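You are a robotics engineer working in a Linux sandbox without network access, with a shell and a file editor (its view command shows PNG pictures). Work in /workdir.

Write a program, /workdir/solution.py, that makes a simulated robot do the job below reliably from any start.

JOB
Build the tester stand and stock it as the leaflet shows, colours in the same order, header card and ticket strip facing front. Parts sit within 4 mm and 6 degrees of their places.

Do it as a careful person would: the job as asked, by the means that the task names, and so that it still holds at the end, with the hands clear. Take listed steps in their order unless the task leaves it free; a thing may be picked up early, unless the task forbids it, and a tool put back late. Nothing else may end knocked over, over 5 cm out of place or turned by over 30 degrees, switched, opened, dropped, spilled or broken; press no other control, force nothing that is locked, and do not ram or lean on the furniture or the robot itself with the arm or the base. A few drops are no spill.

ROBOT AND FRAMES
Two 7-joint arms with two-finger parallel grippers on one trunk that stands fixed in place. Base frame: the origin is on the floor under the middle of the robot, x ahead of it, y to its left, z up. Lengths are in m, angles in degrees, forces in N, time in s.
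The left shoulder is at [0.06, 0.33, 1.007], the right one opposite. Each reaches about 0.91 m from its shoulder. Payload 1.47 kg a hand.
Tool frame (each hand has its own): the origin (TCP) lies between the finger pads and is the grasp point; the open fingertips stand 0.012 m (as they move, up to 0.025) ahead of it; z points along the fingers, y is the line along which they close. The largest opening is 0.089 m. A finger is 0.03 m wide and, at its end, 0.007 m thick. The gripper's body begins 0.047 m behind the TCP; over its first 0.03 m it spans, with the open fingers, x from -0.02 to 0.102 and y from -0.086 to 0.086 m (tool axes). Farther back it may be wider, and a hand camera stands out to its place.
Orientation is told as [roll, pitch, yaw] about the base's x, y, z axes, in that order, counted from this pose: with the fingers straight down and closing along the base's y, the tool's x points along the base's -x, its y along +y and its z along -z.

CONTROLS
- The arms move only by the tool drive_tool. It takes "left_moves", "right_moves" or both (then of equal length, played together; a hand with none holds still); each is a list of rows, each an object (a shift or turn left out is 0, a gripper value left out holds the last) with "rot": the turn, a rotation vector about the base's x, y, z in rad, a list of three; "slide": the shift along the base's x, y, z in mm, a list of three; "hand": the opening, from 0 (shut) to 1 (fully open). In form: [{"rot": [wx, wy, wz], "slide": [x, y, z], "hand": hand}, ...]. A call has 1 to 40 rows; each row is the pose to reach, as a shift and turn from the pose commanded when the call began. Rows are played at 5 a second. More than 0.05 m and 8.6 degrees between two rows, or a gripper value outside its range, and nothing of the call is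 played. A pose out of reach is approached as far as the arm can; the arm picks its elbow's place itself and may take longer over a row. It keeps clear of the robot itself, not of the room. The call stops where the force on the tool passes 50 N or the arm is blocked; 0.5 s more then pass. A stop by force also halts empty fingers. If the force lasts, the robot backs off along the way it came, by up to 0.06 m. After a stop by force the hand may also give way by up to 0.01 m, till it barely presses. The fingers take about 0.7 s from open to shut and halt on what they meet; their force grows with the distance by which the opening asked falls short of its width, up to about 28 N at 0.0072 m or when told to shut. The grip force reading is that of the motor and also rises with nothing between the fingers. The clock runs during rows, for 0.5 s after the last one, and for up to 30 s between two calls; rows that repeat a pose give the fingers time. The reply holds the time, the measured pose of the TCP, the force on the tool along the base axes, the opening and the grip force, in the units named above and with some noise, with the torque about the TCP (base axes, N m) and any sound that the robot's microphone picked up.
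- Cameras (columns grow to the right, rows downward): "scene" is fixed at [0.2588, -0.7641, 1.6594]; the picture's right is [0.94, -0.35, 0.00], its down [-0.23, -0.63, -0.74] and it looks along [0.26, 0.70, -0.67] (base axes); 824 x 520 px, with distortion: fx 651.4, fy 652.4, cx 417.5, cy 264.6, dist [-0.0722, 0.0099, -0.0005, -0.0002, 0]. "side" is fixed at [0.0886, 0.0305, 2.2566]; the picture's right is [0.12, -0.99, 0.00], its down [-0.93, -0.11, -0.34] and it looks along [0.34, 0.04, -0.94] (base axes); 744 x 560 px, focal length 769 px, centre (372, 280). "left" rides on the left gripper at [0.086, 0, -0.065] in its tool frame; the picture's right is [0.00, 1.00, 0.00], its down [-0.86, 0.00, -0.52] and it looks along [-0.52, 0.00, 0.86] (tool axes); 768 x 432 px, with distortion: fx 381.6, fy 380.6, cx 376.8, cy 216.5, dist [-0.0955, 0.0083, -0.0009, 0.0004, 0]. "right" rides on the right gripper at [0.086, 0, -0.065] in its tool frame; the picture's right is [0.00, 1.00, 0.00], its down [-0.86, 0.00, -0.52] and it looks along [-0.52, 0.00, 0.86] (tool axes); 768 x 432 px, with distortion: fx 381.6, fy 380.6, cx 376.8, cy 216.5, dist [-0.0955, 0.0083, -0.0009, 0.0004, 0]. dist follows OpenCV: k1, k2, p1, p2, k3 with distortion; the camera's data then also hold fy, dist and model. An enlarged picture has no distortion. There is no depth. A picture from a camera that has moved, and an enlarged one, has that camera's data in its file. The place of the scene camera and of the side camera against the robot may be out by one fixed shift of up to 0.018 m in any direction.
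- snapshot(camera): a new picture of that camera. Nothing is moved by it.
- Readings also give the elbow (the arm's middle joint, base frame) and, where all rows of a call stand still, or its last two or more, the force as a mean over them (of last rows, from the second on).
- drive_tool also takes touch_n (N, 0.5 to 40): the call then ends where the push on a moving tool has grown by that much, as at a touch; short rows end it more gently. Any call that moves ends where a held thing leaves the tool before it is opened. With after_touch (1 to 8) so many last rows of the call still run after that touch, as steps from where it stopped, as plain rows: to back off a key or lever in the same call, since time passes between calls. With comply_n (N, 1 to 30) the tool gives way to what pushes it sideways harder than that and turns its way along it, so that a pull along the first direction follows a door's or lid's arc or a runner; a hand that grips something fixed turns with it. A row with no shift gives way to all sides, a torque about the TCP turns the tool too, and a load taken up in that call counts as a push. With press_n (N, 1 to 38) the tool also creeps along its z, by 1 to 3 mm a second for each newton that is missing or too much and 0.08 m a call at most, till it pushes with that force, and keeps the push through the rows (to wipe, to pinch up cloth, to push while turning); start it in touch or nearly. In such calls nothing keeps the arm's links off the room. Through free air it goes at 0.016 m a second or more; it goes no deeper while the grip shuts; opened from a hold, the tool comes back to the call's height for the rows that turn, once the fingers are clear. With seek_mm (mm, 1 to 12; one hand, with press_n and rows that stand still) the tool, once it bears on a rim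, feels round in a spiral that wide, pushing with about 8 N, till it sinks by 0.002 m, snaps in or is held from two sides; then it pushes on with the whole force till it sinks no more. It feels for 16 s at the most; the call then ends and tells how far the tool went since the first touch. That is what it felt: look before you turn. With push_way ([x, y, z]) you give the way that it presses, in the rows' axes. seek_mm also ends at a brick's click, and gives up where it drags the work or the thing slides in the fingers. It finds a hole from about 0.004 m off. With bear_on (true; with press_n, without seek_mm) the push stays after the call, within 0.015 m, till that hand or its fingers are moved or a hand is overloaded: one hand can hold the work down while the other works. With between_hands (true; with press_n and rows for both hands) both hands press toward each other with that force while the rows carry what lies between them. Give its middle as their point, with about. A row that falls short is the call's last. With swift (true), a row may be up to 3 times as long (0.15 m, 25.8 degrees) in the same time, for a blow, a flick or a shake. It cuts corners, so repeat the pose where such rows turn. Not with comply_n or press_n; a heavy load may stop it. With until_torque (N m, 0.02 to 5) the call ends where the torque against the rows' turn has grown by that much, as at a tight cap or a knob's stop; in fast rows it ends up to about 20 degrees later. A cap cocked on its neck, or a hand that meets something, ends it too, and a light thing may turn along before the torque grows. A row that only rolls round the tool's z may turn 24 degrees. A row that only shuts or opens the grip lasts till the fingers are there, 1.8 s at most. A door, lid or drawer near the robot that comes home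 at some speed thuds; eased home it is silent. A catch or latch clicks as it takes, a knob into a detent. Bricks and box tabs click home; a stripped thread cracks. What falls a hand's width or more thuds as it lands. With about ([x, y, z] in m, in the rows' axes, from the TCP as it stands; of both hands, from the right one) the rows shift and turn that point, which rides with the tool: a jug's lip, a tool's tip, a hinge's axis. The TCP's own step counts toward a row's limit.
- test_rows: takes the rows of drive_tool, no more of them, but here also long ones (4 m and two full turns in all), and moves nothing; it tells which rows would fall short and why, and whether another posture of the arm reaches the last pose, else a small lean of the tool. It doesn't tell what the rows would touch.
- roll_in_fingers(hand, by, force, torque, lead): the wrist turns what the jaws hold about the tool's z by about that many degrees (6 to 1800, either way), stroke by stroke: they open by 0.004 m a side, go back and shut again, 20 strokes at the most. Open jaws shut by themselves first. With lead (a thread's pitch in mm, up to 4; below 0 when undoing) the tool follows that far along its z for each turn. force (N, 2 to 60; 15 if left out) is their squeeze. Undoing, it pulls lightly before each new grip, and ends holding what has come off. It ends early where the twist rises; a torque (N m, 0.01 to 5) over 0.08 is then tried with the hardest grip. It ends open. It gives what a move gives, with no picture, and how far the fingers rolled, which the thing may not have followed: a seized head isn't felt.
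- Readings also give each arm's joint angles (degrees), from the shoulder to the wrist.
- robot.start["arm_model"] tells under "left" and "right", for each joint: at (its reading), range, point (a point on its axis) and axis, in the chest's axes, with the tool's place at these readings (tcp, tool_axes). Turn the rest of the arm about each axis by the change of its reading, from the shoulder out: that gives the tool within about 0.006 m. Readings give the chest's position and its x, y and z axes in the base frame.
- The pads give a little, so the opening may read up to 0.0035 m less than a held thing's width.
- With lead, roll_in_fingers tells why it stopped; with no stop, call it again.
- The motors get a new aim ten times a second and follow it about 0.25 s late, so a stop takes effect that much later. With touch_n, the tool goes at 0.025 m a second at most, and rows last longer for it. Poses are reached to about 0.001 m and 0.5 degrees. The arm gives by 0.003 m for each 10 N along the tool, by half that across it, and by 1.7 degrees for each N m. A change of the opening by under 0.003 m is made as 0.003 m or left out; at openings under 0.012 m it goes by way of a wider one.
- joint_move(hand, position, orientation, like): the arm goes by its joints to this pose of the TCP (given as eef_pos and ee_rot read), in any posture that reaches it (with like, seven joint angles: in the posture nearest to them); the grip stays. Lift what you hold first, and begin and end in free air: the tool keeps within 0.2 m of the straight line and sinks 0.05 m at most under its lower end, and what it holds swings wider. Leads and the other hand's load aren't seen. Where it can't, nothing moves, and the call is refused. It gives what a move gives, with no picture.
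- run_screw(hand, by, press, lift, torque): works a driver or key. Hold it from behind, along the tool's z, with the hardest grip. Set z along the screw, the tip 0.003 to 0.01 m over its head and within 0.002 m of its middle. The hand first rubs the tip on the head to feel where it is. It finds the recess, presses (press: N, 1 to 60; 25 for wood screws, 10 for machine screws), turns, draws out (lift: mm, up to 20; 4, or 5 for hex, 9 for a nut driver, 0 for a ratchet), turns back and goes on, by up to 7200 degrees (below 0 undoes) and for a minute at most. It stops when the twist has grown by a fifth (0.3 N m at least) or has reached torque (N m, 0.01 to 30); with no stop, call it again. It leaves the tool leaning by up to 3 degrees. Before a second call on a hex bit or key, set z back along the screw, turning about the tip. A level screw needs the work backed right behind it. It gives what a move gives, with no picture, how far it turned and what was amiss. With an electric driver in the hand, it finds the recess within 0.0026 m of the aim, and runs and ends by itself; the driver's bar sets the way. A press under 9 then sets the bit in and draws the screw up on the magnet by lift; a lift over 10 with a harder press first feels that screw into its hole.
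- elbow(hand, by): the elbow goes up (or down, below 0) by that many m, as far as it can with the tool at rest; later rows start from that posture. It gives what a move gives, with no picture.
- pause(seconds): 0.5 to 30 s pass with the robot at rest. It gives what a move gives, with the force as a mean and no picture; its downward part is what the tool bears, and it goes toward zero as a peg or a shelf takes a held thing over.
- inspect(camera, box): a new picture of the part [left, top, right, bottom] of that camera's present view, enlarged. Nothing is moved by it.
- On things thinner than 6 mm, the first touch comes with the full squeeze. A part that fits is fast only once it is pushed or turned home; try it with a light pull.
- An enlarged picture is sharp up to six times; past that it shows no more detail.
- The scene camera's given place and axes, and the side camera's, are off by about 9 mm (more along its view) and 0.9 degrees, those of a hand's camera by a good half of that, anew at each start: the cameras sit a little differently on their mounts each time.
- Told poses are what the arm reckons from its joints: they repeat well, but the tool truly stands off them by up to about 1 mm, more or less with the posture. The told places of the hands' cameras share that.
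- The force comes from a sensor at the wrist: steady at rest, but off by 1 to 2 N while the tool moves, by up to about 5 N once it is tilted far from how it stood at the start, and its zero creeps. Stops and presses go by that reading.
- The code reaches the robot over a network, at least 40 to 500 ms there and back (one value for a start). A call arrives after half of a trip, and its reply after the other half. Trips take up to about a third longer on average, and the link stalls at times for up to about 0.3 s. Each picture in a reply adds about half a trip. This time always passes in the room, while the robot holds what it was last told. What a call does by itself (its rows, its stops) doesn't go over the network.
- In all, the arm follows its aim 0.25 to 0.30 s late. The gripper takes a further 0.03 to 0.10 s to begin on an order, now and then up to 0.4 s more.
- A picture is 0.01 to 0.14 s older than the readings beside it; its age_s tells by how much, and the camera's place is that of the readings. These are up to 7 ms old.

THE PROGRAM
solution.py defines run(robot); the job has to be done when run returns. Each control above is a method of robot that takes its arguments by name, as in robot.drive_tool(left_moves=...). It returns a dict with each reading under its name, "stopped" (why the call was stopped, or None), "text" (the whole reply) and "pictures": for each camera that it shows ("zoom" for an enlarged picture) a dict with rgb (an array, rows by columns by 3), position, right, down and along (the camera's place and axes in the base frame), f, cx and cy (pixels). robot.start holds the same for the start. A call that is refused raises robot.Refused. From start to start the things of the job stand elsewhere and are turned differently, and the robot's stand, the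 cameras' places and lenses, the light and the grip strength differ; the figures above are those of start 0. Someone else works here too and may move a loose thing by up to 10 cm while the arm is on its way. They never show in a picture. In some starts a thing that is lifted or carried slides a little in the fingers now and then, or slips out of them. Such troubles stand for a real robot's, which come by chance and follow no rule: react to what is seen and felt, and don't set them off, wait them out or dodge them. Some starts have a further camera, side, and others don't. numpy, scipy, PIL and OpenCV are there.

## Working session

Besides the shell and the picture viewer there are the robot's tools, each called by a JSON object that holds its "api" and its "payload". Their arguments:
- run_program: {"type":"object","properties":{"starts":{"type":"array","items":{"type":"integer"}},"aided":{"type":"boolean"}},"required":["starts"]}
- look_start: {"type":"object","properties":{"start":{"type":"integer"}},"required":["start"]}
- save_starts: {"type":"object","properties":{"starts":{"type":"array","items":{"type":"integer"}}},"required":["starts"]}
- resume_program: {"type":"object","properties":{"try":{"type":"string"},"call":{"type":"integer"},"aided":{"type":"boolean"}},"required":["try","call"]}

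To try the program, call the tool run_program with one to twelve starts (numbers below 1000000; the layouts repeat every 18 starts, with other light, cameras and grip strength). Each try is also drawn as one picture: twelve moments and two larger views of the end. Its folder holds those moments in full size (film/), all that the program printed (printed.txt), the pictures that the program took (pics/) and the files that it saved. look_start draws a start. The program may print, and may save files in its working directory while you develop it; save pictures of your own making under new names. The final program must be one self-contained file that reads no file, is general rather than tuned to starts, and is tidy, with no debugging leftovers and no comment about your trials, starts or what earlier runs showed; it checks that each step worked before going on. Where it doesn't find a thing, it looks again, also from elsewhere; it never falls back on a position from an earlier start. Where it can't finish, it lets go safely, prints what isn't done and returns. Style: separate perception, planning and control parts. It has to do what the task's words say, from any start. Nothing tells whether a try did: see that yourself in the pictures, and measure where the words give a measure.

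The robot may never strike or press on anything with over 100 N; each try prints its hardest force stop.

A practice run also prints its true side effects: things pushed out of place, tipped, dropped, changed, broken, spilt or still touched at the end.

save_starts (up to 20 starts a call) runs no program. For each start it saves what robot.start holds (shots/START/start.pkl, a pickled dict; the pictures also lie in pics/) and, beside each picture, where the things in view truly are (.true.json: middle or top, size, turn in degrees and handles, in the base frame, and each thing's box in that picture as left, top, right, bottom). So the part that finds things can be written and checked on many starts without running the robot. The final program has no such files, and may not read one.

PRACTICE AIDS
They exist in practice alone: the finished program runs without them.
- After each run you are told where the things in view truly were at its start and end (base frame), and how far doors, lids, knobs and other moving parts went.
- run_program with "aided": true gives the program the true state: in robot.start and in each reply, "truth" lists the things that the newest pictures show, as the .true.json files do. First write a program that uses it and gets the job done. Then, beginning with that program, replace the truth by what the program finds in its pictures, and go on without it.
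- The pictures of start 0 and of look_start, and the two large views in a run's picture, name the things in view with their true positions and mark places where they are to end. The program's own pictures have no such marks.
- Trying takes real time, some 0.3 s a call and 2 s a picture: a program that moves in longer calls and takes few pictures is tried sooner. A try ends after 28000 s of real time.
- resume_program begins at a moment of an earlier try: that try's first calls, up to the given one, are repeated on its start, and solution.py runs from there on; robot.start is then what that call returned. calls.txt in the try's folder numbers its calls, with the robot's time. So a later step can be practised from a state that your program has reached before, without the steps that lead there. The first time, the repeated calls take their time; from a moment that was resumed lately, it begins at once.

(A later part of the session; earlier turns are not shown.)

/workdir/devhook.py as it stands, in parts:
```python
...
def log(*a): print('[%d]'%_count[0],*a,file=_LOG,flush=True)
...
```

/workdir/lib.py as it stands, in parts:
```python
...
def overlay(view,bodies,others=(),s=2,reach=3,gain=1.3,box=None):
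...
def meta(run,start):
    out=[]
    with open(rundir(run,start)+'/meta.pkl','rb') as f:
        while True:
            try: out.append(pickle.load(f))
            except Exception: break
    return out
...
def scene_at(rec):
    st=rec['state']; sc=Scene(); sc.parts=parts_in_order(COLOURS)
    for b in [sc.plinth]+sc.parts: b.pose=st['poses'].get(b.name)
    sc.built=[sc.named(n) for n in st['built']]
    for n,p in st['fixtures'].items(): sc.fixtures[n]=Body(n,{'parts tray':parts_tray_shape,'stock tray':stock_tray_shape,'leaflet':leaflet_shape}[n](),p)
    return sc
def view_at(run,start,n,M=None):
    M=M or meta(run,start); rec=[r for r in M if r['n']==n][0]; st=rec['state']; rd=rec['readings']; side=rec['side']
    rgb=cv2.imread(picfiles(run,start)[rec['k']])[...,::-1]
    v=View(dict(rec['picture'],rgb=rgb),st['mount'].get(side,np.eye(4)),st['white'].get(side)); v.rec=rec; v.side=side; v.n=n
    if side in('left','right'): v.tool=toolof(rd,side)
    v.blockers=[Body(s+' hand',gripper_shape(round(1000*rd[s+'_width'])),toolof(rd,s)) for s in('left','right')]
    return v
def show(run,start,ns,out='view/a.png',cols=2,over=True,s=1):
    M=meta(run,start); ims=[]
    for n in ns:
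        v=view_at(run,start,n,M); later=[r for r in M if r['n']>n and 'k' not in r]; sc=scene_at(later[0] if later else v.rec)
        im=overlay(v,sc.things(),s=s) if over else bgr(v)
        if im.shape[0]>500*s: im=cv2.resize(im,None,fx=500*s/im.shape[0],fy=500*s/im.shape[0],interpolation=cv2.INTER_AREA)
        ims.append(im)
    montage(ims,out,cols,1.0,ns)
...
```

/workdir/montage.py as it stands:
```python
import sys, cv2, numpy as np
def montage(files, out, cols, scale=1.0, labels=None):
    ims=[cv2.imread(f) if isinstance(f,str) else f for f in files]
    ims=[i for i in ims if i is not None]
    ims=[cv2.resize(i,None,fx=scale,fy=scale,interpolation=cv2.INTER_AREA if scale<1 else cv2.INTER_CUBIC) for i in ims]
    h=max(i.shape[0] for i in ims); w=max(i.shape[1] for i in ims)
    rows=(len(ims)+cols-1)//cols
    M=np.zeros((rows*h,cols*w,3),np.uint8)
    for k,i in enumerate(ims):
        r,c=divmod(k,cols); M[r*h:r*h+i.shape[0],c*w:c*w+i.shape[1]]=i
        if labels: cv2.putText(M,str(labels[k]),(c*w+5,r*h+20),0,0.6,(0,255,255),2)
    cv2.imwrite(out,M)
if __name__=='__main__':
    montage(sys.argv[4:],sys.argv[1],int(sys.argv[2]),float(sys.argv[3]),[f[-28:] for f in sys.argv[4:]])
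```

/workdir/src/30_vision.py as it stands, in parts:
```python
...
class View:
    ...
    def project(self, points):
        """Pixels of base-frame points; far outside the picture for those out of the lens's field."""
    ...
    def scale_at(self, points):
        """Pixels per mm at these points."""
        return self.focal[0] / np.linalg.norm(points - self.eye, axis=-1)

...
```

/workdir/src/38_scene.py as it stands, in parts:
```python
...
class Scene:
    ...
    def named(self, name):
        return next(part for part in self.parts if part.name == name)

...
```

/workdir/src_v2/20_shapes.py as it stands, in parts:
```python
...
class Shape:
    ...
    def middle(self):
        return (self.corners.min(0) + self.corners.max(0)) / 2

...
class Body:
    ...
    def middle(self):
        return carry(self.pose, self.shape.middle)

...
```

{"api": "run_program", "payload": {"starts": [0,1,2,3,4,5], "aided": true}}

```text
start 0: the program ran to its end; ended at 801 s after 379 calls; force stops 0; side effects: none; picture: runs/022_start0/film.png
truly, at the start (base frame, m): stand plinth middle [0.645, 0.16, 0.749], turned 31.0 degrees; stand side middle [0.744, 0.507, 0.8], turned -91.0 degrees; stand side middle [0.742, 0.375, 0.8], turned -91.0 degrees; riser block middle [0.551, 0.443, 0.76], turned -91.0 degrees; small-hole shelf middle [0.617, 0.442, 0.763], turned -91.0 degrees; large-hole shelf middle [0.689, 0.442, 0.763], turned -91.0 degrees; header card middle [0.781, 0.441, 0.784], turned -91.0 degrees; ticket strip middle [0.576, -0.125, 0.76], turned -90.0 degrees; red tester bottle middle [0.579, -0.289, 0.783], turned -32.0 degrees; red lip balm middle [0.634, -0.077, 0.78], turned -90.0 degrees; yellow tester bottle middle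 [0.696, -0.029, 0.789], turned -90.0 degrees; yellow lip balm middle [0.604, -0.242, 0.778], turned 13.0 degrees; green tester bottle middle [0.696, -0.221, 0.789], turned -90.0 degrees; green lip balm middle [0.634, -0.029, 0.78], turned -90.0 degrees; blue tester bottle middle [0.696, -0.077, 0.789], turned -90.0 degrees; blue lip balm middle [0.682, -0.283, 0.774], turned 51.0 degrees
truly, at the end (base frame, m): stand plinth middle [0.401, 0.085, 0.749], turned -89.0 degrees; stand side middle [0.405, 0.187, 0.802], turned 1.0 degrees; stand side middle [0.408, -0.017, 0.802], turned 1.0 degrees; riser block middle [0.423, 0.085, 0.768], turned -89.0 degrees; small-hole shelf middle [0.582, 0.442, 0.763], turned -91.0 degrees; large-hole shelf middle [0.653, 0.441, 0.763], turned -91.0 degrees; header card middle [0.464, 0.441, 0.754], turned -91.0 degrees; ticket strip middle [0.552, -0.112, 0.753], turned -91.0 degrees; red tester bottle middle [0.579, -0.289, 0.783], turned -32.0 degrees; red lip balm middle [0.624, -0.077, 0.78], turned -90.0 degrees; yellow tester bottle middle [0.687, -0.03, 0.789], turned -91.0 degrees; yellow lip balm middle [0.59, -0.241, 0.778], turned 12.0 degrees; green tester bottle middle [0.684, -0.222, 0.789], turned -91.0 degrees; green lip balm middle [0.625, -0.029, 0.78], turned -91.0 degrees; blue tester bottle middle [0.686, -0.078, 0.789], turned -91.0 degrees; blue lip balm middle [0.682, -0.283, 0.774], turned 51.0 degrees
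Trouble: dropped on purpose.
Trouble: dropped on purpose.
Trouble: the right arm fell short.
Trouble: the right arm fell short.
Trouble: the right arm fell short.
Trouble: no hand can get at the ticket strip.
Trouble: no hand can get at the ticket strip.
Trouble: dropped on purpose.
Trouble: the print on the header card could not be made out.
Trouble: the header card was missed.
Trouble: the print on the header card could not be made out.
Trouble: the header card is not where it was.
Trouble: no hand can get at the header card.
Not done: ticket strip, header card.

start 1: the program ran to its end; ended at 871 s after 437 calls; force stops 0; side effects: show balm red is still touched; picture: runs/022_start1/film.png
truly, at the start (base frame, m): stand plinth middle [0.61, 0.063, 0.749], turned -76.0 degrees; stand side middle [0.732, 0.418, 0.8], turned -90.0 degrees; stand side middle [0.732, 0.286, 0.8], turned -90.0 degrees; riser block middle [0.54, 0.352, 0.76], turned -90.0 degrees; small-hole shelf middle [0.606, 0.352, 0.763], turned -90.0 degrees; large-hole shelf middle [0.678, 0.352, 0.763], turned -90.0 degrees; header card middle [0.769, 0.352, 0.784], turned -90.0 degrees; ticket strip middle [0.57, -0.219, 0.76], turned -89.0 degrees; red tester bottle middle [0.573, -0.306, 0.787], turned -89.0 degrees; red lip balm middle [0.627, -0.17, 0.78], turned -89.0 degrees; yellow tester bottle middle [0.689, -0.121, 0.789], turned -89.0 degrees; yellow lip balm middle [0.562, -0.383, 0.774], turned 73.0 degrees; green tester bottle middle [0.691, -0.313, 0.789], turned -89.0 degrees; green lip balm middle [0.627, -0.122, 0.78], turned -89.0 degrees; blue tester bottle middle [0.689, -0.169, 0.789], turned -89.0 degrees; blue lip balm middle [0.577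, -0.115, 0.778], turned -22.0 degrees
truly, at the end (base frame, m): stand plinth middle [0.401, 0.049, 0.749], turned -90.0 degrees; stand side middle [0.408, -0.052, 0.802], turned 0.0 degrees; stand side middle [0.407, 0.151, 0.802], turned 0.0 degrees; riser block middle [0.423, 0.049, 0.768], turned -90.0 degrees; small-hole shelf middle [0.375, 0.049, 0.787], turned -90.0 degrees; large-hole shelf middle [0.423, 0.049, 0.821], turned -90.0 degrees; header card middle [0.752, 0.352, 0.784], turned -90.0 degrees; ticket strip middle [0.57, -0.219, 0.76], turned -89.0 degrees; red tester bottle middle [0.573, -0.306, 0.787], turned -89.0 degrees; red lip balm middle [0.449, -0.377, 0.938], turned -95.0 degrees; yellow tester bottle middle [0.423, 0.085, 0.828], turned 175.0 degrees; yellow lip balm middle [0.562, -0.383, 0.774], turned 73.0 degrees; green tester bottle middle [0.423, 0.048, 0.828], turned 137.0 degrees; green lip balm middle [0.627, -0.122, 0.78], turned -89.0 degrees; blue tester bottle middle [0.689, -0.169, 0.789], turned -89.0 degrees; blue lip balm middle [0.492, -0.019, 0.75], turned -22.0 degrees
Trouble: dropped on purpose.
Trouble: dropped on purpose.
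Trouble: dropped on purpose.
Trouble: dropped on purpose.
Trouble: no hand can get at the blue balm.
Trouble: no hand can get at the blue balm.
Trouble: no hand can get at the blue balm.
Trouble: no hand can get at the blue balm.
Trouble: the hand met something at the blue balm.
Trouble: dropped on purpose.
Trouble: there is no free way for the right hand.
  s = (x.conj() * x).real
solution.py:43: RuntimeWarning: overflow encountered in matmul
  return frame(back, -back @ pose[:3, 3])
solution.py:19: RuntimeWarning: invalid value encountered in divide
  return v / np.maximum(np.linalg.norm(v, axis=-1, keepdims=True), 1e-12)
solution.py:585: RuntimeWarning: overflow encountered in multiply
  r2 = np.minimum(x * x + y * y, 2.6)
solution.py:587: RuntimeWarning: overflow encountered in multiply
  bent = np.stack([x * gain + 2 * p1 * x * y + p2 * (r2 + 2 * x * x),
solution.py:587: RuntimeWarning: invalid value encountered in add
  bent = np.stack([x * gain + 2 * p1 * x * y + p2 * (r2 + 2 * x * x),
solution.py:588: RuntimeWarning: overflow encountered in multiply
  y * gain + 2 * p2 * x * y + p1 * (r2 + 2 * y * y)], -1)
solution.py:588: RuntimeWarning: invalid value encountered in add
  y * gain + 2 * p2 * x * y + p1 * (r2 + 2 * y * y)], -1)
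solution.py:304: RuntimeWarning: overflow encountered in matmul
  near = offset @ offset - np.maximum(sights @ offset, 0) ** 2 < (body.shape.radius + 3) ** 2
solution.py:1050: RuntimeWarning: invalid value encountered in matmul
  motion = pose @ inverse(self.plinth.pose)
solution.py:1052: RuntimeWarning: overflow encountered in matmul
  body.pose = motion @ body.pose
solution.py:1052: RuntimeWarning: invalid value encountered in matmul
  body.pose = motion @ body.pose
  r = _umath_linalg.det(a, signature=signature)

start 2: the program ran to its end; ended at 1023 s after 477 calls; force stops 0; side effects: none; picture: runs/022_start2/film.png
truly, at the start (base frame, m): stand plinth middle [0.623, -0.019, 0.749], turned 9.0 degrees; stand side middle [0.773, 0.312, 0.8], turned -89.0 degrees; stand side middle [0.775, 0.18, 0.8], turned -89.0 degrees; riser block middle [0.582, 0.242, 0.76], turned -89.0 degrees; small-hole shelf middle [0.648, 0.244, 0.763], turned -89.0 degrees; large-hole shelf middle [0.72, 0.245, 0.763], turned -89.0 degrees; header card middle [0.811, 0.247, 0.784], turned -89.0 degrees; ticket strip middle [0.626, -0.325, 0.76], turned -90.0 degrees; red tester bottle middle [0.746, -0.373, 0.789], turned -90.0 degrees; red lip balm middle [0.684, -0.277, 0.78], turned -90.0 degrees; yellow tester bottle middle [0.746, -0.229, 0.789], turned -90.0 degrees; yellow lip balm middle [0.65, -0.484, 0.774], turned -78.0 degrees; green tester bottle middle [0.703, -0.477, 0.783], turned -111.0 degrees; green lip balm middle [0.609, -0.424, 0.778], turned -3.0 degrees; blue tester bottle middle [0.746, -0.277, 0.789], turned -90.0 degrees; blue lip balm middle [0.651, -0.392, 0.778], turned -5.0 degrees
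truly, at the end (base frame, m): stand plinth middle [0.43, -0.042, 0.749], turned -90.0 degrees; stand side middle [0.436, 0.06, 0.802], turned 0.0 degrees; stand side middle [0.437, -0.144, 0.802], turned 0.0 degrees; riser block middle [0.453, -0.043, 0.768], turned -90.0 degrees; small-hole shelf middle [0.404, -0.042, 0.787], turned -90.0 degrees; large-hole shelf middle [0.452, -0.043, 0.821], turned -90.0 degrees; header card middle [0.745, 0.247, 0.784], turned -89.0 degrees; ticket strip middle [0.626, -0.325, 0.76], turned -90.0 degrees; red tester bottle middle [0.746, -0.373, 0.789], turned -90.0 degrees; red lip balm middle [0.405, 0.031, 0.792], turned -57.0 degrees; yellow tester bottle middle [0.453, -0.006, 0.828], turned -110.0 degrees; yellow lip balm middle [0.404, -0.006, 0.792], turned -78.0 degrees; green tester bottle middle [0.452, -0.042, 0.828], turned -60.0 degrees; green lip balm middle [0.609, -0.424, 0.778], turned -3.0 degrees; blue tester bottle middle [0.746, -0.277, 0.789], turned -90.0 degrees; blue lip balm middle [0.405, -0.077, 0.792], turned 33.0 degrees
Trouble: the riser is not where it was.
Trouble: dropped on purpose.
Trouble: dropped on purpose.
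Trouble: dropped on purpose.
Trouble: dropped on purpose.
Trouble: dropped on purpose.
Trouble: dropped on purpose.
The stand is built and stocked.

start 3: the program ran to its end; ended at 792 s after 409 calls; force stops 0; side effects: none; picture: runs/022_start3/film.png
truly, at the start (base frame, m): stand plinth middle [0.569, 0.09, 0.749], turned 175.0 degrees; stand side middle [0.744, 0.414, 0.8], turned -89.0 degrees; stand side middle [0.746, 0.282, 0.8], turned -89.0 degrees; riser block middle [0.439, 0.319, 0.756], turned 74.0 degrees; small-hole shelf middle [0.619, 0.346, 0.763], turned -89.0 degrees; large-hole shelf middle [0.691, 0.347, 0.763], turned -89.0 degrees; header card middle [0.782, 0.348, 0.784], turned -89.0 degrees; ticket strip middle [0.576, -0.225, 0.76], turned -90.0 degrees; red tester bottle middle [0.696, -0.273, 0.789], turned -90.0 degrees; red lip balm middle [0.634, -0.177, 0.78], turned -90.0 degrees; yellow tester bottle middle [0.696, -0.129, 0.789], turned -90.0 degrees; yellow lip balm middle [0.572, -0.319, 0.778], turned 35.0 degrees; green tester bottle middle [0.696, -0.321, 0.789], turned -90.0 degrees; green lip balm middle [0.593, -0.381, 0.774], turned -50.0 degrees; blue tester bottle middle [0.644, -0.373, 0.783], turned 99.0 degrees; blue lip balm middle [0.595, -0.119, 0.778], turned -155.0 degrees
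truly, at the end (base frame, m): stand plinth middle [0.4, 0.04, 0.749], turned -91.0 degrees; stand side middle [0.407, 0.142, 0.802], turned 0.0 degrees; stand side middle [0.405, -0.062, 0.802], turned 0.0 degrees; riser block middle [0.422, 0.04, 0.768], turned 89.0 degrees; small-hole shelf middle [0.592, 0.346, 0.763], turned -89.0 degrees; large-hole shelf middle [0.665, 0.346, 0.763], turned -90.0 degrees; header card middle [0.456, 0.039, 0.866], turned -90.0 degrees; ticket strip middle [0.556, -0.21, 0.754], turned -90.0 degrees; red tester bottle middle [0.697, -0.273, 0.789], turned -90.0 degrees; red lip balm middle [0.635, -0.177, 0.78], turned -90.0 degrees; yellow tester bottle middle [0.697, -0.129, 0.789], turned -90.0 degrees; yellow lip balm middle [0.573, -0.319, 0.778], turned 35.0 degrees; green tester bottle middle [0.697, -0.321, 0.789], turned -90.0 degrees; green lip balm middle [0.593, -0.381, 0.774], turned -50.0 degrees; blue tester bottle middle [0.644, -0.373, 0.783], turned 99.0 degrees; blue lip balm middle [0.596, -0.119, 0.778], turned -155.0 degrees
Trouble: the riser did not go in.
Trouble: dropped on purpose.
Trouble: dropped on purpose.
Trouble: no hand can get at the ticket strip.
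Trouble: no hand can get at the ticket strip.
Trouble: no hand can get at the ticket strip.
Trouble: no hand can get at the ticket strip.
Trouble: no hand can get at the ticket strip.
Trouble: dropped on purpose.
Trouble: the print on the header card could not be made out.
Trouble: the header card is not where it was.
Not done: ticket strip.

start 4: the program ran to its end; ended at 1001 s after 505 calls; force stops 0; side effects: none; picture: runs/022_start4/film.png
truly, at the start (base frame, m): stand plinth middle [0.616, 0.059, 0.749], turned -2.0 degrees; stand side middle [0.732, 0.418, 0.8], turned -90.0 degrees; stand side middle [0.732, 0.286, 0.8], turned -90.0 degrees; riser block middle [0.415, 0.393, 0.756], turned 114.0 degrees; small-hole shelf middle [0.606, 0.352, 0.763], turned -90.0 degrees; large-hole shelf middle [0.678, 0.352, 0.763], turned -90.0 degrees; header card middle [0.769, 0.352, 0.784], turned -90.0 degrees; ticket strip middle [0.576, -0.225, 0.76], turned -90.0 degrees; red tester bottle middle [0.696, -0.273, 0.789], turned -90.0 degrees; red lip balm middle [0.582, -0.13, 0.778], turned -69.0 degrees; yellow tester bottle middle [0.696, -0.129, 0.789], turned -90.0 degrees; yellow lip balm middle [0.561, -0.341, 0.778], turned -46.0 degrees; green tester bottle middle [0.696, -0.321, 0.789], turned -90.0 degrees; green lip balm middle [0.634, -0.129, 0.78], turned -90.0 degrees; blue tester bottle middle [0.696, -0.177, 0.789], turned -90.0 degrees; blue lip balm middle [0.712, -0.385, 0.774], turned 52.0 degrees
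truly, at the end (base frame, m): stand plinth middle [0.4, 0.048, 0.749], turned -89.0 degrees; stand side middle [0.407, -0.053, 0.802], turned 1.0 degrees; stand side middle [0.405, 0.15, 0.802], turned 1.0 degrees; riser block middle [0.422, 0.048, 0.768], turned 91.0 degrees; small-hole shelf middle [0.374, 0.048, 0.787], turned -89.0 degrees; large-hole shelf middle [0.422, 0.049, 0.821], turned -89.0 degrees; header card middle [0.75, 0.352, 0.784], turned -90.0 degrees; ticket strip middle [0.576, -0.225, 0.76], turned -90.0 degrees; red tester bottle middle [0.696, -0.273, 0.789], turned -90.0 degrees; red lip balm middle [0.373, 0.12, 0.792], turned -42.0 degrees; yellow tester bottle middle [0.422, 0.084, 0.828], turned -58.0 degrees; yellow lip balm middle [0.373, 0.084, 0.792], turned -164.0 degrees; green tester bottle middle [0.707, -0.341, 0.785], turned -104.0 degrees; green lip balm middle [0.634, -0.129, 0.78], turned -90.0 degrees; blue tester bottle middle [0.696, -0.177, 0.789], turned -90.0 degrees; blue lip balm middle [0.717, -0.422, 0.75], turned 8.0 degrees
Trouble: dropped on purpose.
Trouble: dropped on purpose.
Trouble: dropped on purpose.
Trouble: the green bottle is not where it was.
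Trouble: the green bottle is not where it was.
Trouble: the green bottle is not where it was.
Trouble: the green bottle is not where it was.
Trouble: the green bottle is not where it was.
Trouble: the blue balm is not where it was.
Trouble: the blue balm is not where it was.
Trouble: the blue balm is not where it was.
Trouble: the blue balm is not where it was.
Trouble: the blue balm is not where it was.
Trouble: the blue balm is not where it was.
Trouble: dropped on purpose.
Trouble: dropped on purpose.
Not done: green bottle, blue balm.

start 5: the program ran to its end; ended at 875 s after 444 calls; force stops 0; side effects: none; picture: runs/022_start5/film.png
truly, at the start (base frame, m): stand plinth middle [0.692, 0.007, 0.749], turned -165.0 degrees; stand side middle [0.784, 0.36, 0.8], turned -87.0 degrees; stand side middle [0.792, 0.229, 0.8], turned -87.0 degrees; riser block middle [0.596, 0.283, 0.76], turned -87.0 degrees; small-hole shelf middle [0.662, 0.287, 0.763], turned -87.0 degrees; large-hole shelf middle [0.734, 0.291, 0.763], turned -87.0 degrees; header card middle [0.825, 0.297, 0.784], turned -87.0 degrees; ticket strip middle [0.626, -0.275, 0.76], turned -90.0 degrees; red tester bottle middle [0.746, -0.323, 0.789], turned -90.0 degrees; red lip balm middle [0.655, -0.19, 0.778], turned -70.0 degrees; yellow tester bottle middle [0.746, -0.179, 0.789], turned -90.0 degrees; yellow lip balm middle [0.621, -0.373, 0.778], turned 114.0 degrees; green tester bottle middle [0.655, -0.436, 0.783], turned 83.0 degrees; green lip balm middle [0.606, -0.164, 0.778], turned -21.0 degrees; blue tester bottle middle [0.746, -0.227, 0.789], turned -90.0 degrees; blue lip balm middle [0.708, -0.433, 0.774], turned -97.0 degrees
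truly, at the end (base frame, m): stand plinth middle [0.431, 0.012, 0.749], turned -91.0 degrees; stand side middle [0.436, -0.091, 0.802], turned -1.0 degrees; stand side middle [0.438, 0.114, 0.802], turned -1.0 degrees; riser block middle [0.453, 0.011, 0.768], turned -91.0 degrees; small-hole shelf middle [0.405, 0.012, 0.787], turned -90.0 degrees; large-hole shelf middle [0.452, 0.011, 0.821], turned -90.0 degrees; header card middle [0.749, 0.297, 0.784], turned -87.0 degrees; ticket strip middle [0.626, -0.275, 0.76], turned -90.0 degrees; red tester bottle middle [0.746, -0.323, 0.789], turned -90.0 degrees; red lip balm middle [0.405, 0.084, 0.792], turned -35.0 degrees; yellow tester bottle middle [0.452, 0.047, 0.828], turned -58.0 degrees; yellow lip balm middle [0.405, 0.048, 0.792], turned -170.0 degrees; green tester bottle middle [0.453, 0.011, 0.828], turned 125.0 degrees; green lip balm middle [0.606, -0.164, 0.778], turned -21.0 degrees; blue tester bottle middle [0.746, -0.227, 0.789], turned -90.0 degrees; blue lip balm middle [0.405, -0.024, 0.792], turned -57.0 degrees
Trouble: dropped on purpose.
Trouble: dropped on purpose.
Trouble: dropped on purpose.
Trouble: dropped on purpose.
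Trouble: dropped on purpose.
Trouble: dropped on purpose.
The stand is built and stocked.
```

```bash
cd /workdir && cat > fl.sh <<'E'
#!/bin/bash
# fl.sh run start from-pattern [n]
sed -n "/$3/,\$p" runs/$(printf %03d $1)_start$2/log.txt | grep -v '^  File\|^    \|^ *~\|^ *\^\|Traceback\|lined\|  gauge \|  stand True\|  revise\|RECOVER' | head -${4:-40} | cut -c1-${5:-200}
E
chmod +x fl.sh; ./fl.sh 22 0 DROPPED 75
```

```text
[108] DROPPED left side up 27
[108] !! TROUBLE dropped on purpose
[118]   confirm ticket strip False m0.78 [0.0 0.0 0.0|0.0 0.0 0.0] T[-1.1 1.3 0.3] t0
[118]   seek left side ['0.57', '0.78', '1.18'] [665. 495. 792.] tilt 33 yaw 179 T[-0.9 1.3 0.3] t34
[118]   seek ticket strip ['-inf', '-inf', '-inf'] None 
[118]   search_table ['ticket strip']
[142]   seek ticket strip ['1.00', '1.00', '1.01'] [ 575. -123.  760.] tilt 0 yaw -90 T[-0.9 1.6 0.2] t0
[148] PICK left side [696.  495.1 745.6] t 287.8
[152]   confirm left side True m1.04 [0.3 0.2 0.3|-0.1 0.2 -0.0] T[-1.5 0.9 0.3] t34
[156]   confirm left side True m0.82 [-0.8 1.7 -0.4|0.2 0.1 -0.9] T[-0.7 -0.6 0.3] t34
[158] SEAT left side left w6.0 hand [-12.4 0.0 75.2|-127.3 -127.3 0.0]
[161]   gauge* left side off [-0.4 1.0 131.2|1.9 -0.1 -0.1] share 0.89/0.82 dh [-0.4 1.5 -5.9|2.0 0.0 -0.0] ds 0.8 T[-0.1 0.5 1.0] t2 w6.0
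[175]   settled left side True m1.21 off [0.4 -0.3 0.0|-0.1 0.2 -0.2] home True T[-1.1 0.4 0.9] t0
[175] PICK ticket strip [ 577.4 -123.4  744.8] t 335.6
[178]   confirm ticket strip True m1.13 [0.0 -0.2 0.1|-0.3 0.0 0.1] T[0.2 1.5 0.8] t0
[178]   ink ticket strip (np.True_, np.float64(0.19302114411726554), np.float64(0.6588751680107527))
[181]   confirm ticket strip True m1.08 [0.5 0.1 -0.0|-0.1 -0.0 -0.2] T[0.3 0.9 0.8] t0
[185]   confirm ticket strip True m0.96 [1.1 -0.2 0.0|-0.2 -0.1 0.0] T[0.1 -0.2 0.9] t0
[189] DROPPED ticket strip up 15
[189] !! TROUBLE dropped on purpose
[198]   seek ticket strip ['0.91', '1.16'] [ 553. -114.  760.] tilt 90 yaw -90 T[-1.0 1.2 2.3] t79
[198] PICK ticket strip [ 569.  -113.7  760.2] t 386.6
[200]   confirm ticket strip True m1.15 [0.2 -0.1 0.2|-0.3 -0.1 -0.1] T[-1.2 1.1 2.3] t79
[200]   ink ticket strip (np.False_, np.float64(0.0), 0.5)
[202]   confirm ticket strip True m1.08 [0.5 -0.3 -0.5|-0.2 0.0 -0.3] T[-0.7 0.5 2.1] t79
[206]   confirm ticket strip True m0.99 [1.1 -0.7 0.4|-0.4 0.1 -0.7] T[-1.1 -0.6 1.5] t79
[207] !! TROUBLE the right arm fell short
[208] !! TROUBLE the right arm fell short
[209] !! TROUBLE the right arm fell short
[217]   seek ticket strip ['0.91', '1.06', '1.11'] [ 558. -112.  759.] tilt 90 yaw -90 T[-3.4 0.7 6.3] t116
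[217] PICK ticket strip [ 541.6 -112.2  759.3] t 425.1
[219]   confirm ticket strip True m0.93 [-0.3 0.1 0.2|0.0 -0.3 0.0] T[-3.3 1.1 6.2] t116
[219]   ink ticket strip (np.True_, np.float64(0.3268119164072921), np.float64(0.2817442602040816))
[221]   confirm ticket strip True m0.87 [-1.7 0.0 -0.9|-0.0 0.3 -0.1] T[-2.4 -0.5 6.1] t116
[225]   confirm ticket strip True m0.84 [-0.7 0.2 -0.6|-0.0 2.1 0.1] T[-1.8 -0.6 5.9] t116
[226] !! TROUBLE the right arm fell short
[229] !! TROUBLE the right arm fell short
[236]   confirm purple bottle False m0.67 [0.0 0.0 0.0|0.0 0.0 0.0] 
[236]   confirm blue bottle False m0.78 [0.0 0.0 0.0|0.0 0.0 0.0] T[8.7 2.6 1.7] t0
[236]   confirm green bottle False m0.41 [0.0 0.0 0.0|0.0 0.0 0.0] T[10.3 2.7 1.3] t0
[236]   confirm yellow bottle False m0.75 [0.0 0.0 0.0|0.0 0.0 0.0] T[7.8 2.5 1.3] t0
[236]   confirm purple balm False m0.19 [0.0 0.0 0.0|0.0 0.0 0.0] 
[236]   confirm green balm False m0.78 [0.0 0.0 0.0|0.0 0.0 0.0] T[7.8 1.8 1.4] t0
[236]   confirm yellow balm False m0.26 [0.0 0.0 0.0|0.0 0.0 0.0] T[12.3 1.1 1.0] t0
[236]   confirm red balm False m0.48 [0.0 0.0 0.0|0.0 0.0 0.0] T[8.6 1.9 1.4] t0
[236]   seek ticket strip ['0.68', '0.94', '1.00'] [ 552. -111.  756.] tilt 78 yaw -91 T[-0.2 1.0 3.2] t116
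[236]   seek purple bottle ['1.26', '1.25'] [ 684. -124.  791.] tilt 0 yaw -176 
[236]   seek blue bottle ['1.23', '1.24'] [685. -76. 791.] tilt 0 yaw -93 T[-1.2 1.7 1.7] t0
[236]   seek green bottle ['1.11', '1.12'] [ 683. -220.  790.] tilt 0 yaw 100 T[-1.2 1.8 1.4] t0
[236]   seek yellow bottle ['1.20', '1.17'] [686. -28. 791.] tilt 0 yaw -85 T[-1.0 1.7 1.5] t0
[236]   seek purple balm ['1.19', '1.19'] [ 550. -216.  779.] tilt 0 yaw -7 
[236]   seek green balm ['1.20', '1.23'] [624. -27. 781.] tilt 0 yaw 81 T[-1.2 1.9 1.3] t0
[236]   seek yellow balm ['1.14', '1.16'] [ 589. -240.  778.] tilt 0 yaw 115 T[-0.8 1.3 0.5] t0
[236]   seek red balm ['1.29', '1.30'] [623. -75. 781.] tilt 0 yaw 156 T[-1.2 2.0 1.4] t0
[236] PICK ticket strip [ 567.5 -111.3  752.9] t 467.7
[238]   confirm ticket strip True m0.99 [0.0 0.3 -0.5|0.0 0.0 0.1] T[0.4 0.9 3.4] t116
[238]   ink ticket strip (np.False_, np.float64(0.010159069643095842), np.float64(0.7578125))
[240]   confirm ticket strip True m0.95 [0.1 0.1 -0.2|0.0 0.0 -0.0] T[0.6 0.9 3.4] t116
[240]   ink ticket strip (np.False_, np.float64(0.003284719484955985), np.float64(0.0975))
[240] !! TROUBLE no hand can get at the ticket strip
[247]   seek ticket strip ['0.88', '0.95', '1.00'] [ 563. -112.  747.] tilt 0 yaw 89 T[10.7 0.4 -6.5] t116
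[247] PICK ticket strip [ 562.7 -111.6  730.5] t 494.2
[249]   confirm ticket strip True m0.63 [0.2 -2.4 0.0|-4.0 0.0 -0.0] T[12.0 0.6 -6.5] t116
[249]   ink ticket strip (np.False_, np.float64(0.0), 0.5)
[249] !! TROUBLE no hand can get at the ticket strip
[249] GAVE UP ticket strip
[249] PICK header card [742.1 441.2 744.7] t 498.5
[251]   confirm header card True m1.14 [0.4 -0.2 -0.0|-0.2 -0.1 0.0] T[-0.8 0.7 0.6] t2
[251]   ink header card (np.True_, np.float64(0.20068780225685115), np.float64(0.5770777551676127))
[255]   confirm header card True m1.09 [-0.1 0.2 -0.0|0.1 -0.0 0.1] T[-0.7 0.8 0.6] t2
[259]   confirm header card True m0.96 [-0.1 -0.3 0.0|-0.1 0.0 -0.0] T[-0.8 0.9 0.6] t2
[263] DROPPED header card up 38
[263] !! TROUBLE dropped on purpose
[271]   confirm high shelf False m0.75 [0.0 0.0 0.0|0.0 0.0 0.0] T[-0.2 1.0 0.5] t0
[271]   seek header card ['0.58', '0.97', '1.25'] [693. 429. 763.] tilt 76 yaw -91 T[-0.9 1.2 0.2] t77
```

```bash
cd /workdir && ./fl.sh 22 0 'DROPPED header' 45 170 | grep -v 'confirm.*shelf\|seek.*shelf'; grep -A3 '^# 20[67] ' runs/022_start0/raw.txt | cut -c1-200 | head; grep -A14 '^# 207 ' runs/022_start0/raw.txt | grep right_ | cut -c1-100;  cat > t26.py <<'E'
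from lib import *
import sys
ims=[];lab=[]
for a in sys.argv[2:]:
    st,n,name=a.split(':'); st=int(st); n=int(n); run=int(sys.argv[1]); M=meta(run,st)
    n=max(r['n'] for r in M if 'k' in r and r['n']<=n)
    v=view_at(run,st,n,M); sc=scene_at([r for r in M if r['n']>n][0]); p=sc.named(name.replace('_',' '))
    if p.pose is None: p.pose=scene_at(v.rec).named(p.name).pose
    c=v.project(p.middle()[None])[0]; r=max(60,1.5*p.shape.radius*v.scale_at(p.middle()))
    lo=np.clip(c-r*np.array([1.3,1]),0,v.size); hi=np.clip(c+r*np.array([1.3,1]),0,v.size); s=min(500/(hi[0]-lo[0]),400/(hi[1]-lo[1]))
    ims.append(overlay(v,[p],s=s,box=(*lo,*hi),gain=1.4)); lab.append(a)
montage(ims,'view/a.png',3,1.0,lab)
E
python3 t26.py 22 0:200:ticket_strip 0:206:ticket_strip 0:219:ticket_strip 0:275:header_card 0:300:header_card 0:375:header_card
```

```text
[263] DROPPED header card up 38
[263] !! TROUBLE dropped on purpose
[271]   seek header card ['0.58', '0.97', '1.25'] [693. 429. 763.] tilt 76 yaw -91 T[-0.9 1.2 0.2] t77
[271] PICK header card [732.  428.7 753.8] t 549.3
[273]   confirm header card True m1.14 [0.8 0.9 -0.0|0.1 0.0 -0.4] T[-0.7 0.4 0.9] t77
[273]   ink header card (np.False_, np.float64(0.0), 0.5)
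[275]   confirm header card True m1.10 [0.8 0.2 -0.7|0.0 0.0 0.0] T[0.0 -0.5 0.9] t77
[279]   confirm header card True m0.88 [0.1 0.0 0.1|-0.1 0.0 -0.0] T[-0.0 -0.6 1.0] t77
[280]   clasp w80.0 [1.4, 0.9, 0.6] T[-0.1 -0.6 1.0] t77
[281] HAND_OVER left header card w80.0
[285]   in air dh [-0.2 0.4 -0.7|-0.1 -0.1 0.3] T[0.6 1.9 0.1] t45 lean 45 [42.1, -20.7, -63.4, 142.2, 26.6, 65.2, 147.4] [-14.0, 65.8, 92.0, 112.3, -75.3, 38.4, -78.0]
[291]   handed w4.0 [0.3, -0.1, -0.5]
[294] !! TROUBLE the print on the header card could not be made out
[302] SETDOWN header card
[304]   touch right short by [ 0.15 -0.16  4.28] [0.4, 0.4, 0.2]
[307] PICK header card [ 465.2 -400.3  739.2] t 637.2
[309]   confirm header card True m0.78 [-0.5 -8.3 0.3|-7.7 0.2 -0.1] T[42.2 1.0 37.2] t90
[309]   ink header card (np.False_, np.float64(2.0169423154497783e-05), np.float64(0.04375))
[312]   confirm header card True m0.76 [-0.6 0.6 0.1|8.0 0.0 -0.0] T[37.3 1.5 37.5] t90
[316]   confirm header card True m0.78 [0.3 -0.2 -0.2|5.7 -0.1 -0.1] T[33.1 1.2 37.1] t90
[317] !! TROUBLE the header card was missed
[327]   confirm ticket strip False m0.71 [0.0 0.0 0.0|0.0 0.0 0.0] T[11.2 0.1 -5.2] t116
[327]   seek header card ['0.50', '1.38'] [ 419. -399.  743.] tilt 90 yaw -89 T[-0.7 1.9 1.1] t90
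[327]   seek ticket strip ['0.74', '1.06', '1.10'] [ 552. -118.  761.] tilt 90 yaw -91 T[-0.2 -6.5 8.2] t116
[327] PICK header card [ 459.3 -398.6  743.1] t 680.6
[330]   confirm header card True m1.20 [0.3 0.1 -0.1|-0.0 0.0 0.2] T[-0.6 1.5 1.3] t90
[330]   ink header card (np.False_, np.float64(0.0), 0.5)
[333]   confirm header card True m1.12 [0.8 -0.2 0.1|-0.1 -0.0 -0.3] T[-0.7 0.8 1.1] t90
[337]   confirm header card True m1.13 [1.0 0.2 0.0|0.1 -0.0 0.1] T[-0.7 -0.2 1.2] t90
[338]   clasp w80.0 [-0.1, 0.0, 2.4] T[-0.7 -0.2 1.2] t90
[339] HAND_OVER right header card w80.0
[343]   in air dh [1.5 -1.5 0.8|0.0 -0.2 0.4] T[-1.9 0.6 -0.3] t45 lean 45 [-103.4, 81.3, 102.5, 161.9, -46.2, 49.0, 46.8] [108.3, -23.2, -62.0, 138.3, 29.6, 23.5, 18.4]
[349]   handed w4.0 [1.4, 1.6, 0.0]
[351] !! TROUBLE the print on the header card could not be made out
[360]   confirm ticket strip False m0.81 [0.0 0.0 0.0|0.0 0.0 0.0] T[-0.2 -6.5 8.2] t116
[360]   seek ticket strip ['0.99', '1.04', '1.05'] [ 562. -115.  750.] tilt 0 yaw 90 T[9.9 -2.7 -3.1] t116
[360] SETDOWN header card
[362]   touch left short by [0.2  0.07 6.07] [1.4, 1.4, 1.6]
[365] PICK header card [430.2 439.9 740.9] t 762.9
[367]   confirm header card False m-0.04 [0.0 0.0 0.0|0.0 0.0 0.0] T[-33.8 -1.0 26.9] t71
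[367] !! TROUBLE the header card is not where it was
[375]   seek header card ['0.58', '0.99', '1.36'] [463. 442. 755.] tilt 70 yaw 89 T[-0.7 1.3 0.9] t71
[375] PICK header card [425.7 442.8 741.3] t 788.3
# 207 drive_tool {'right_moves': (1, {'slide': [0.0, 0.0, 0.0], 'rot': [0.0, 0.0, 0.0], 'hand': 0.0})}
t: 401.2
left_eef_pos: [0.5596, 0.3798, 1.0803]
left_ee_rot: [-0.2, 39.9, 179.7]
# 207 drive_tool {'right_moves': (1, {'slide': [0.0, 0.0, 0.0], 'rot': [0.0, 0.0, 0.0], 'hand': 0.0}
right_eef_pos: [0.5543, -0.156, 0.7888]
right_ee_rot: [-0.4, 0.3, -89.9]
right_wrist_force: [-4.7, -1.8, 13.7]
right_mean force: [-2.22, -1.39, 7.24]/workdir/t26.py:10: RuntimeWarning: divide by zero encountered in scalar divide
  lo=np.clip(c-r*np.array([1.3,1]),0,v.size); hi=np.clip(c+r*np.array([1.3,1]),0,v.size); s=min(500/(hi[0]-lo[0]),400/(hi[1]-lo[1]))
Traceback (most recent call last):
  File "/workdir/t26.py", line 11, in <module>
    ims.append(overlay(v,[p],s=s,box=(*lo,*hi),gain=1.4)); lab.append(a)
               ~~~~~~~^^^^^^^^^^^^^^^^^^^^^^^^^^^^^^^^^^
  File "/workdir/lib.py", line 8, in overlay
    im=cv2.resize(im,None,fx=s,fy=s,interpolation=cv2.INTER_CUBIC)
cv2.error: OpenCV(4.12.0) /io/opencv/modules/imgproc/src/resize.cpp:4214: error: (-215:Assertion failed) !dsize.empty() in function 'resize'
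```

View /workdir/view/a.png

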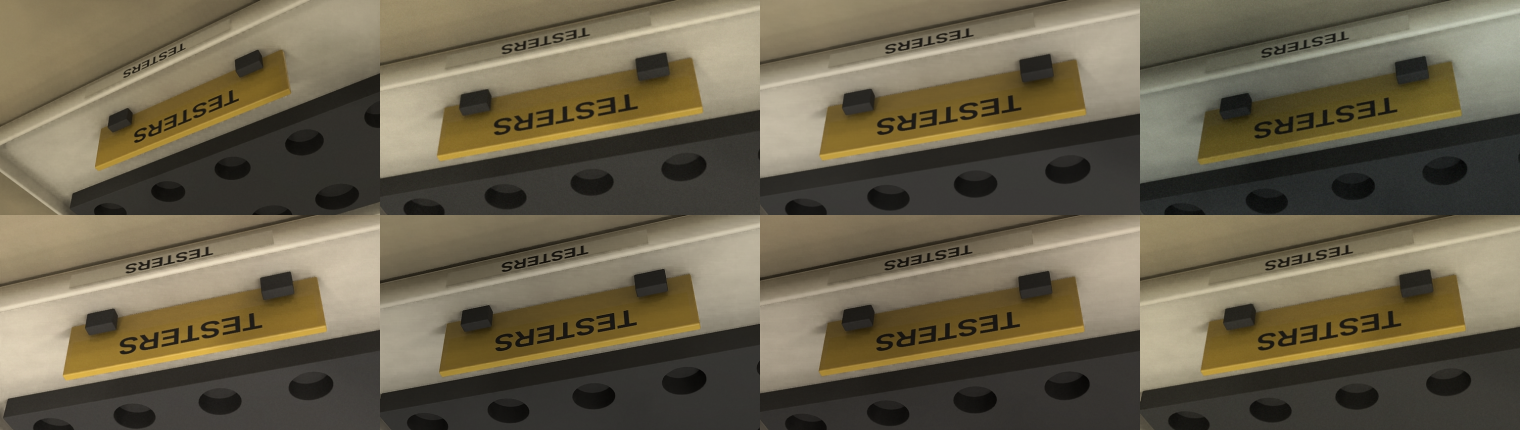

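```bash
cd /workdir && sed -i 's/^    lo=np.clip(c-r/    c=np.clip(c,20,v.size-20); lo=np.clip(c-r/' t26.py && python3 t26.py 22 0:200:ticket_strip 0:206:ticket_strip 0:219:ticket_strip 0:275:header_card 0:285:header_card 0:375:header_card
```

```text
(no output)
```

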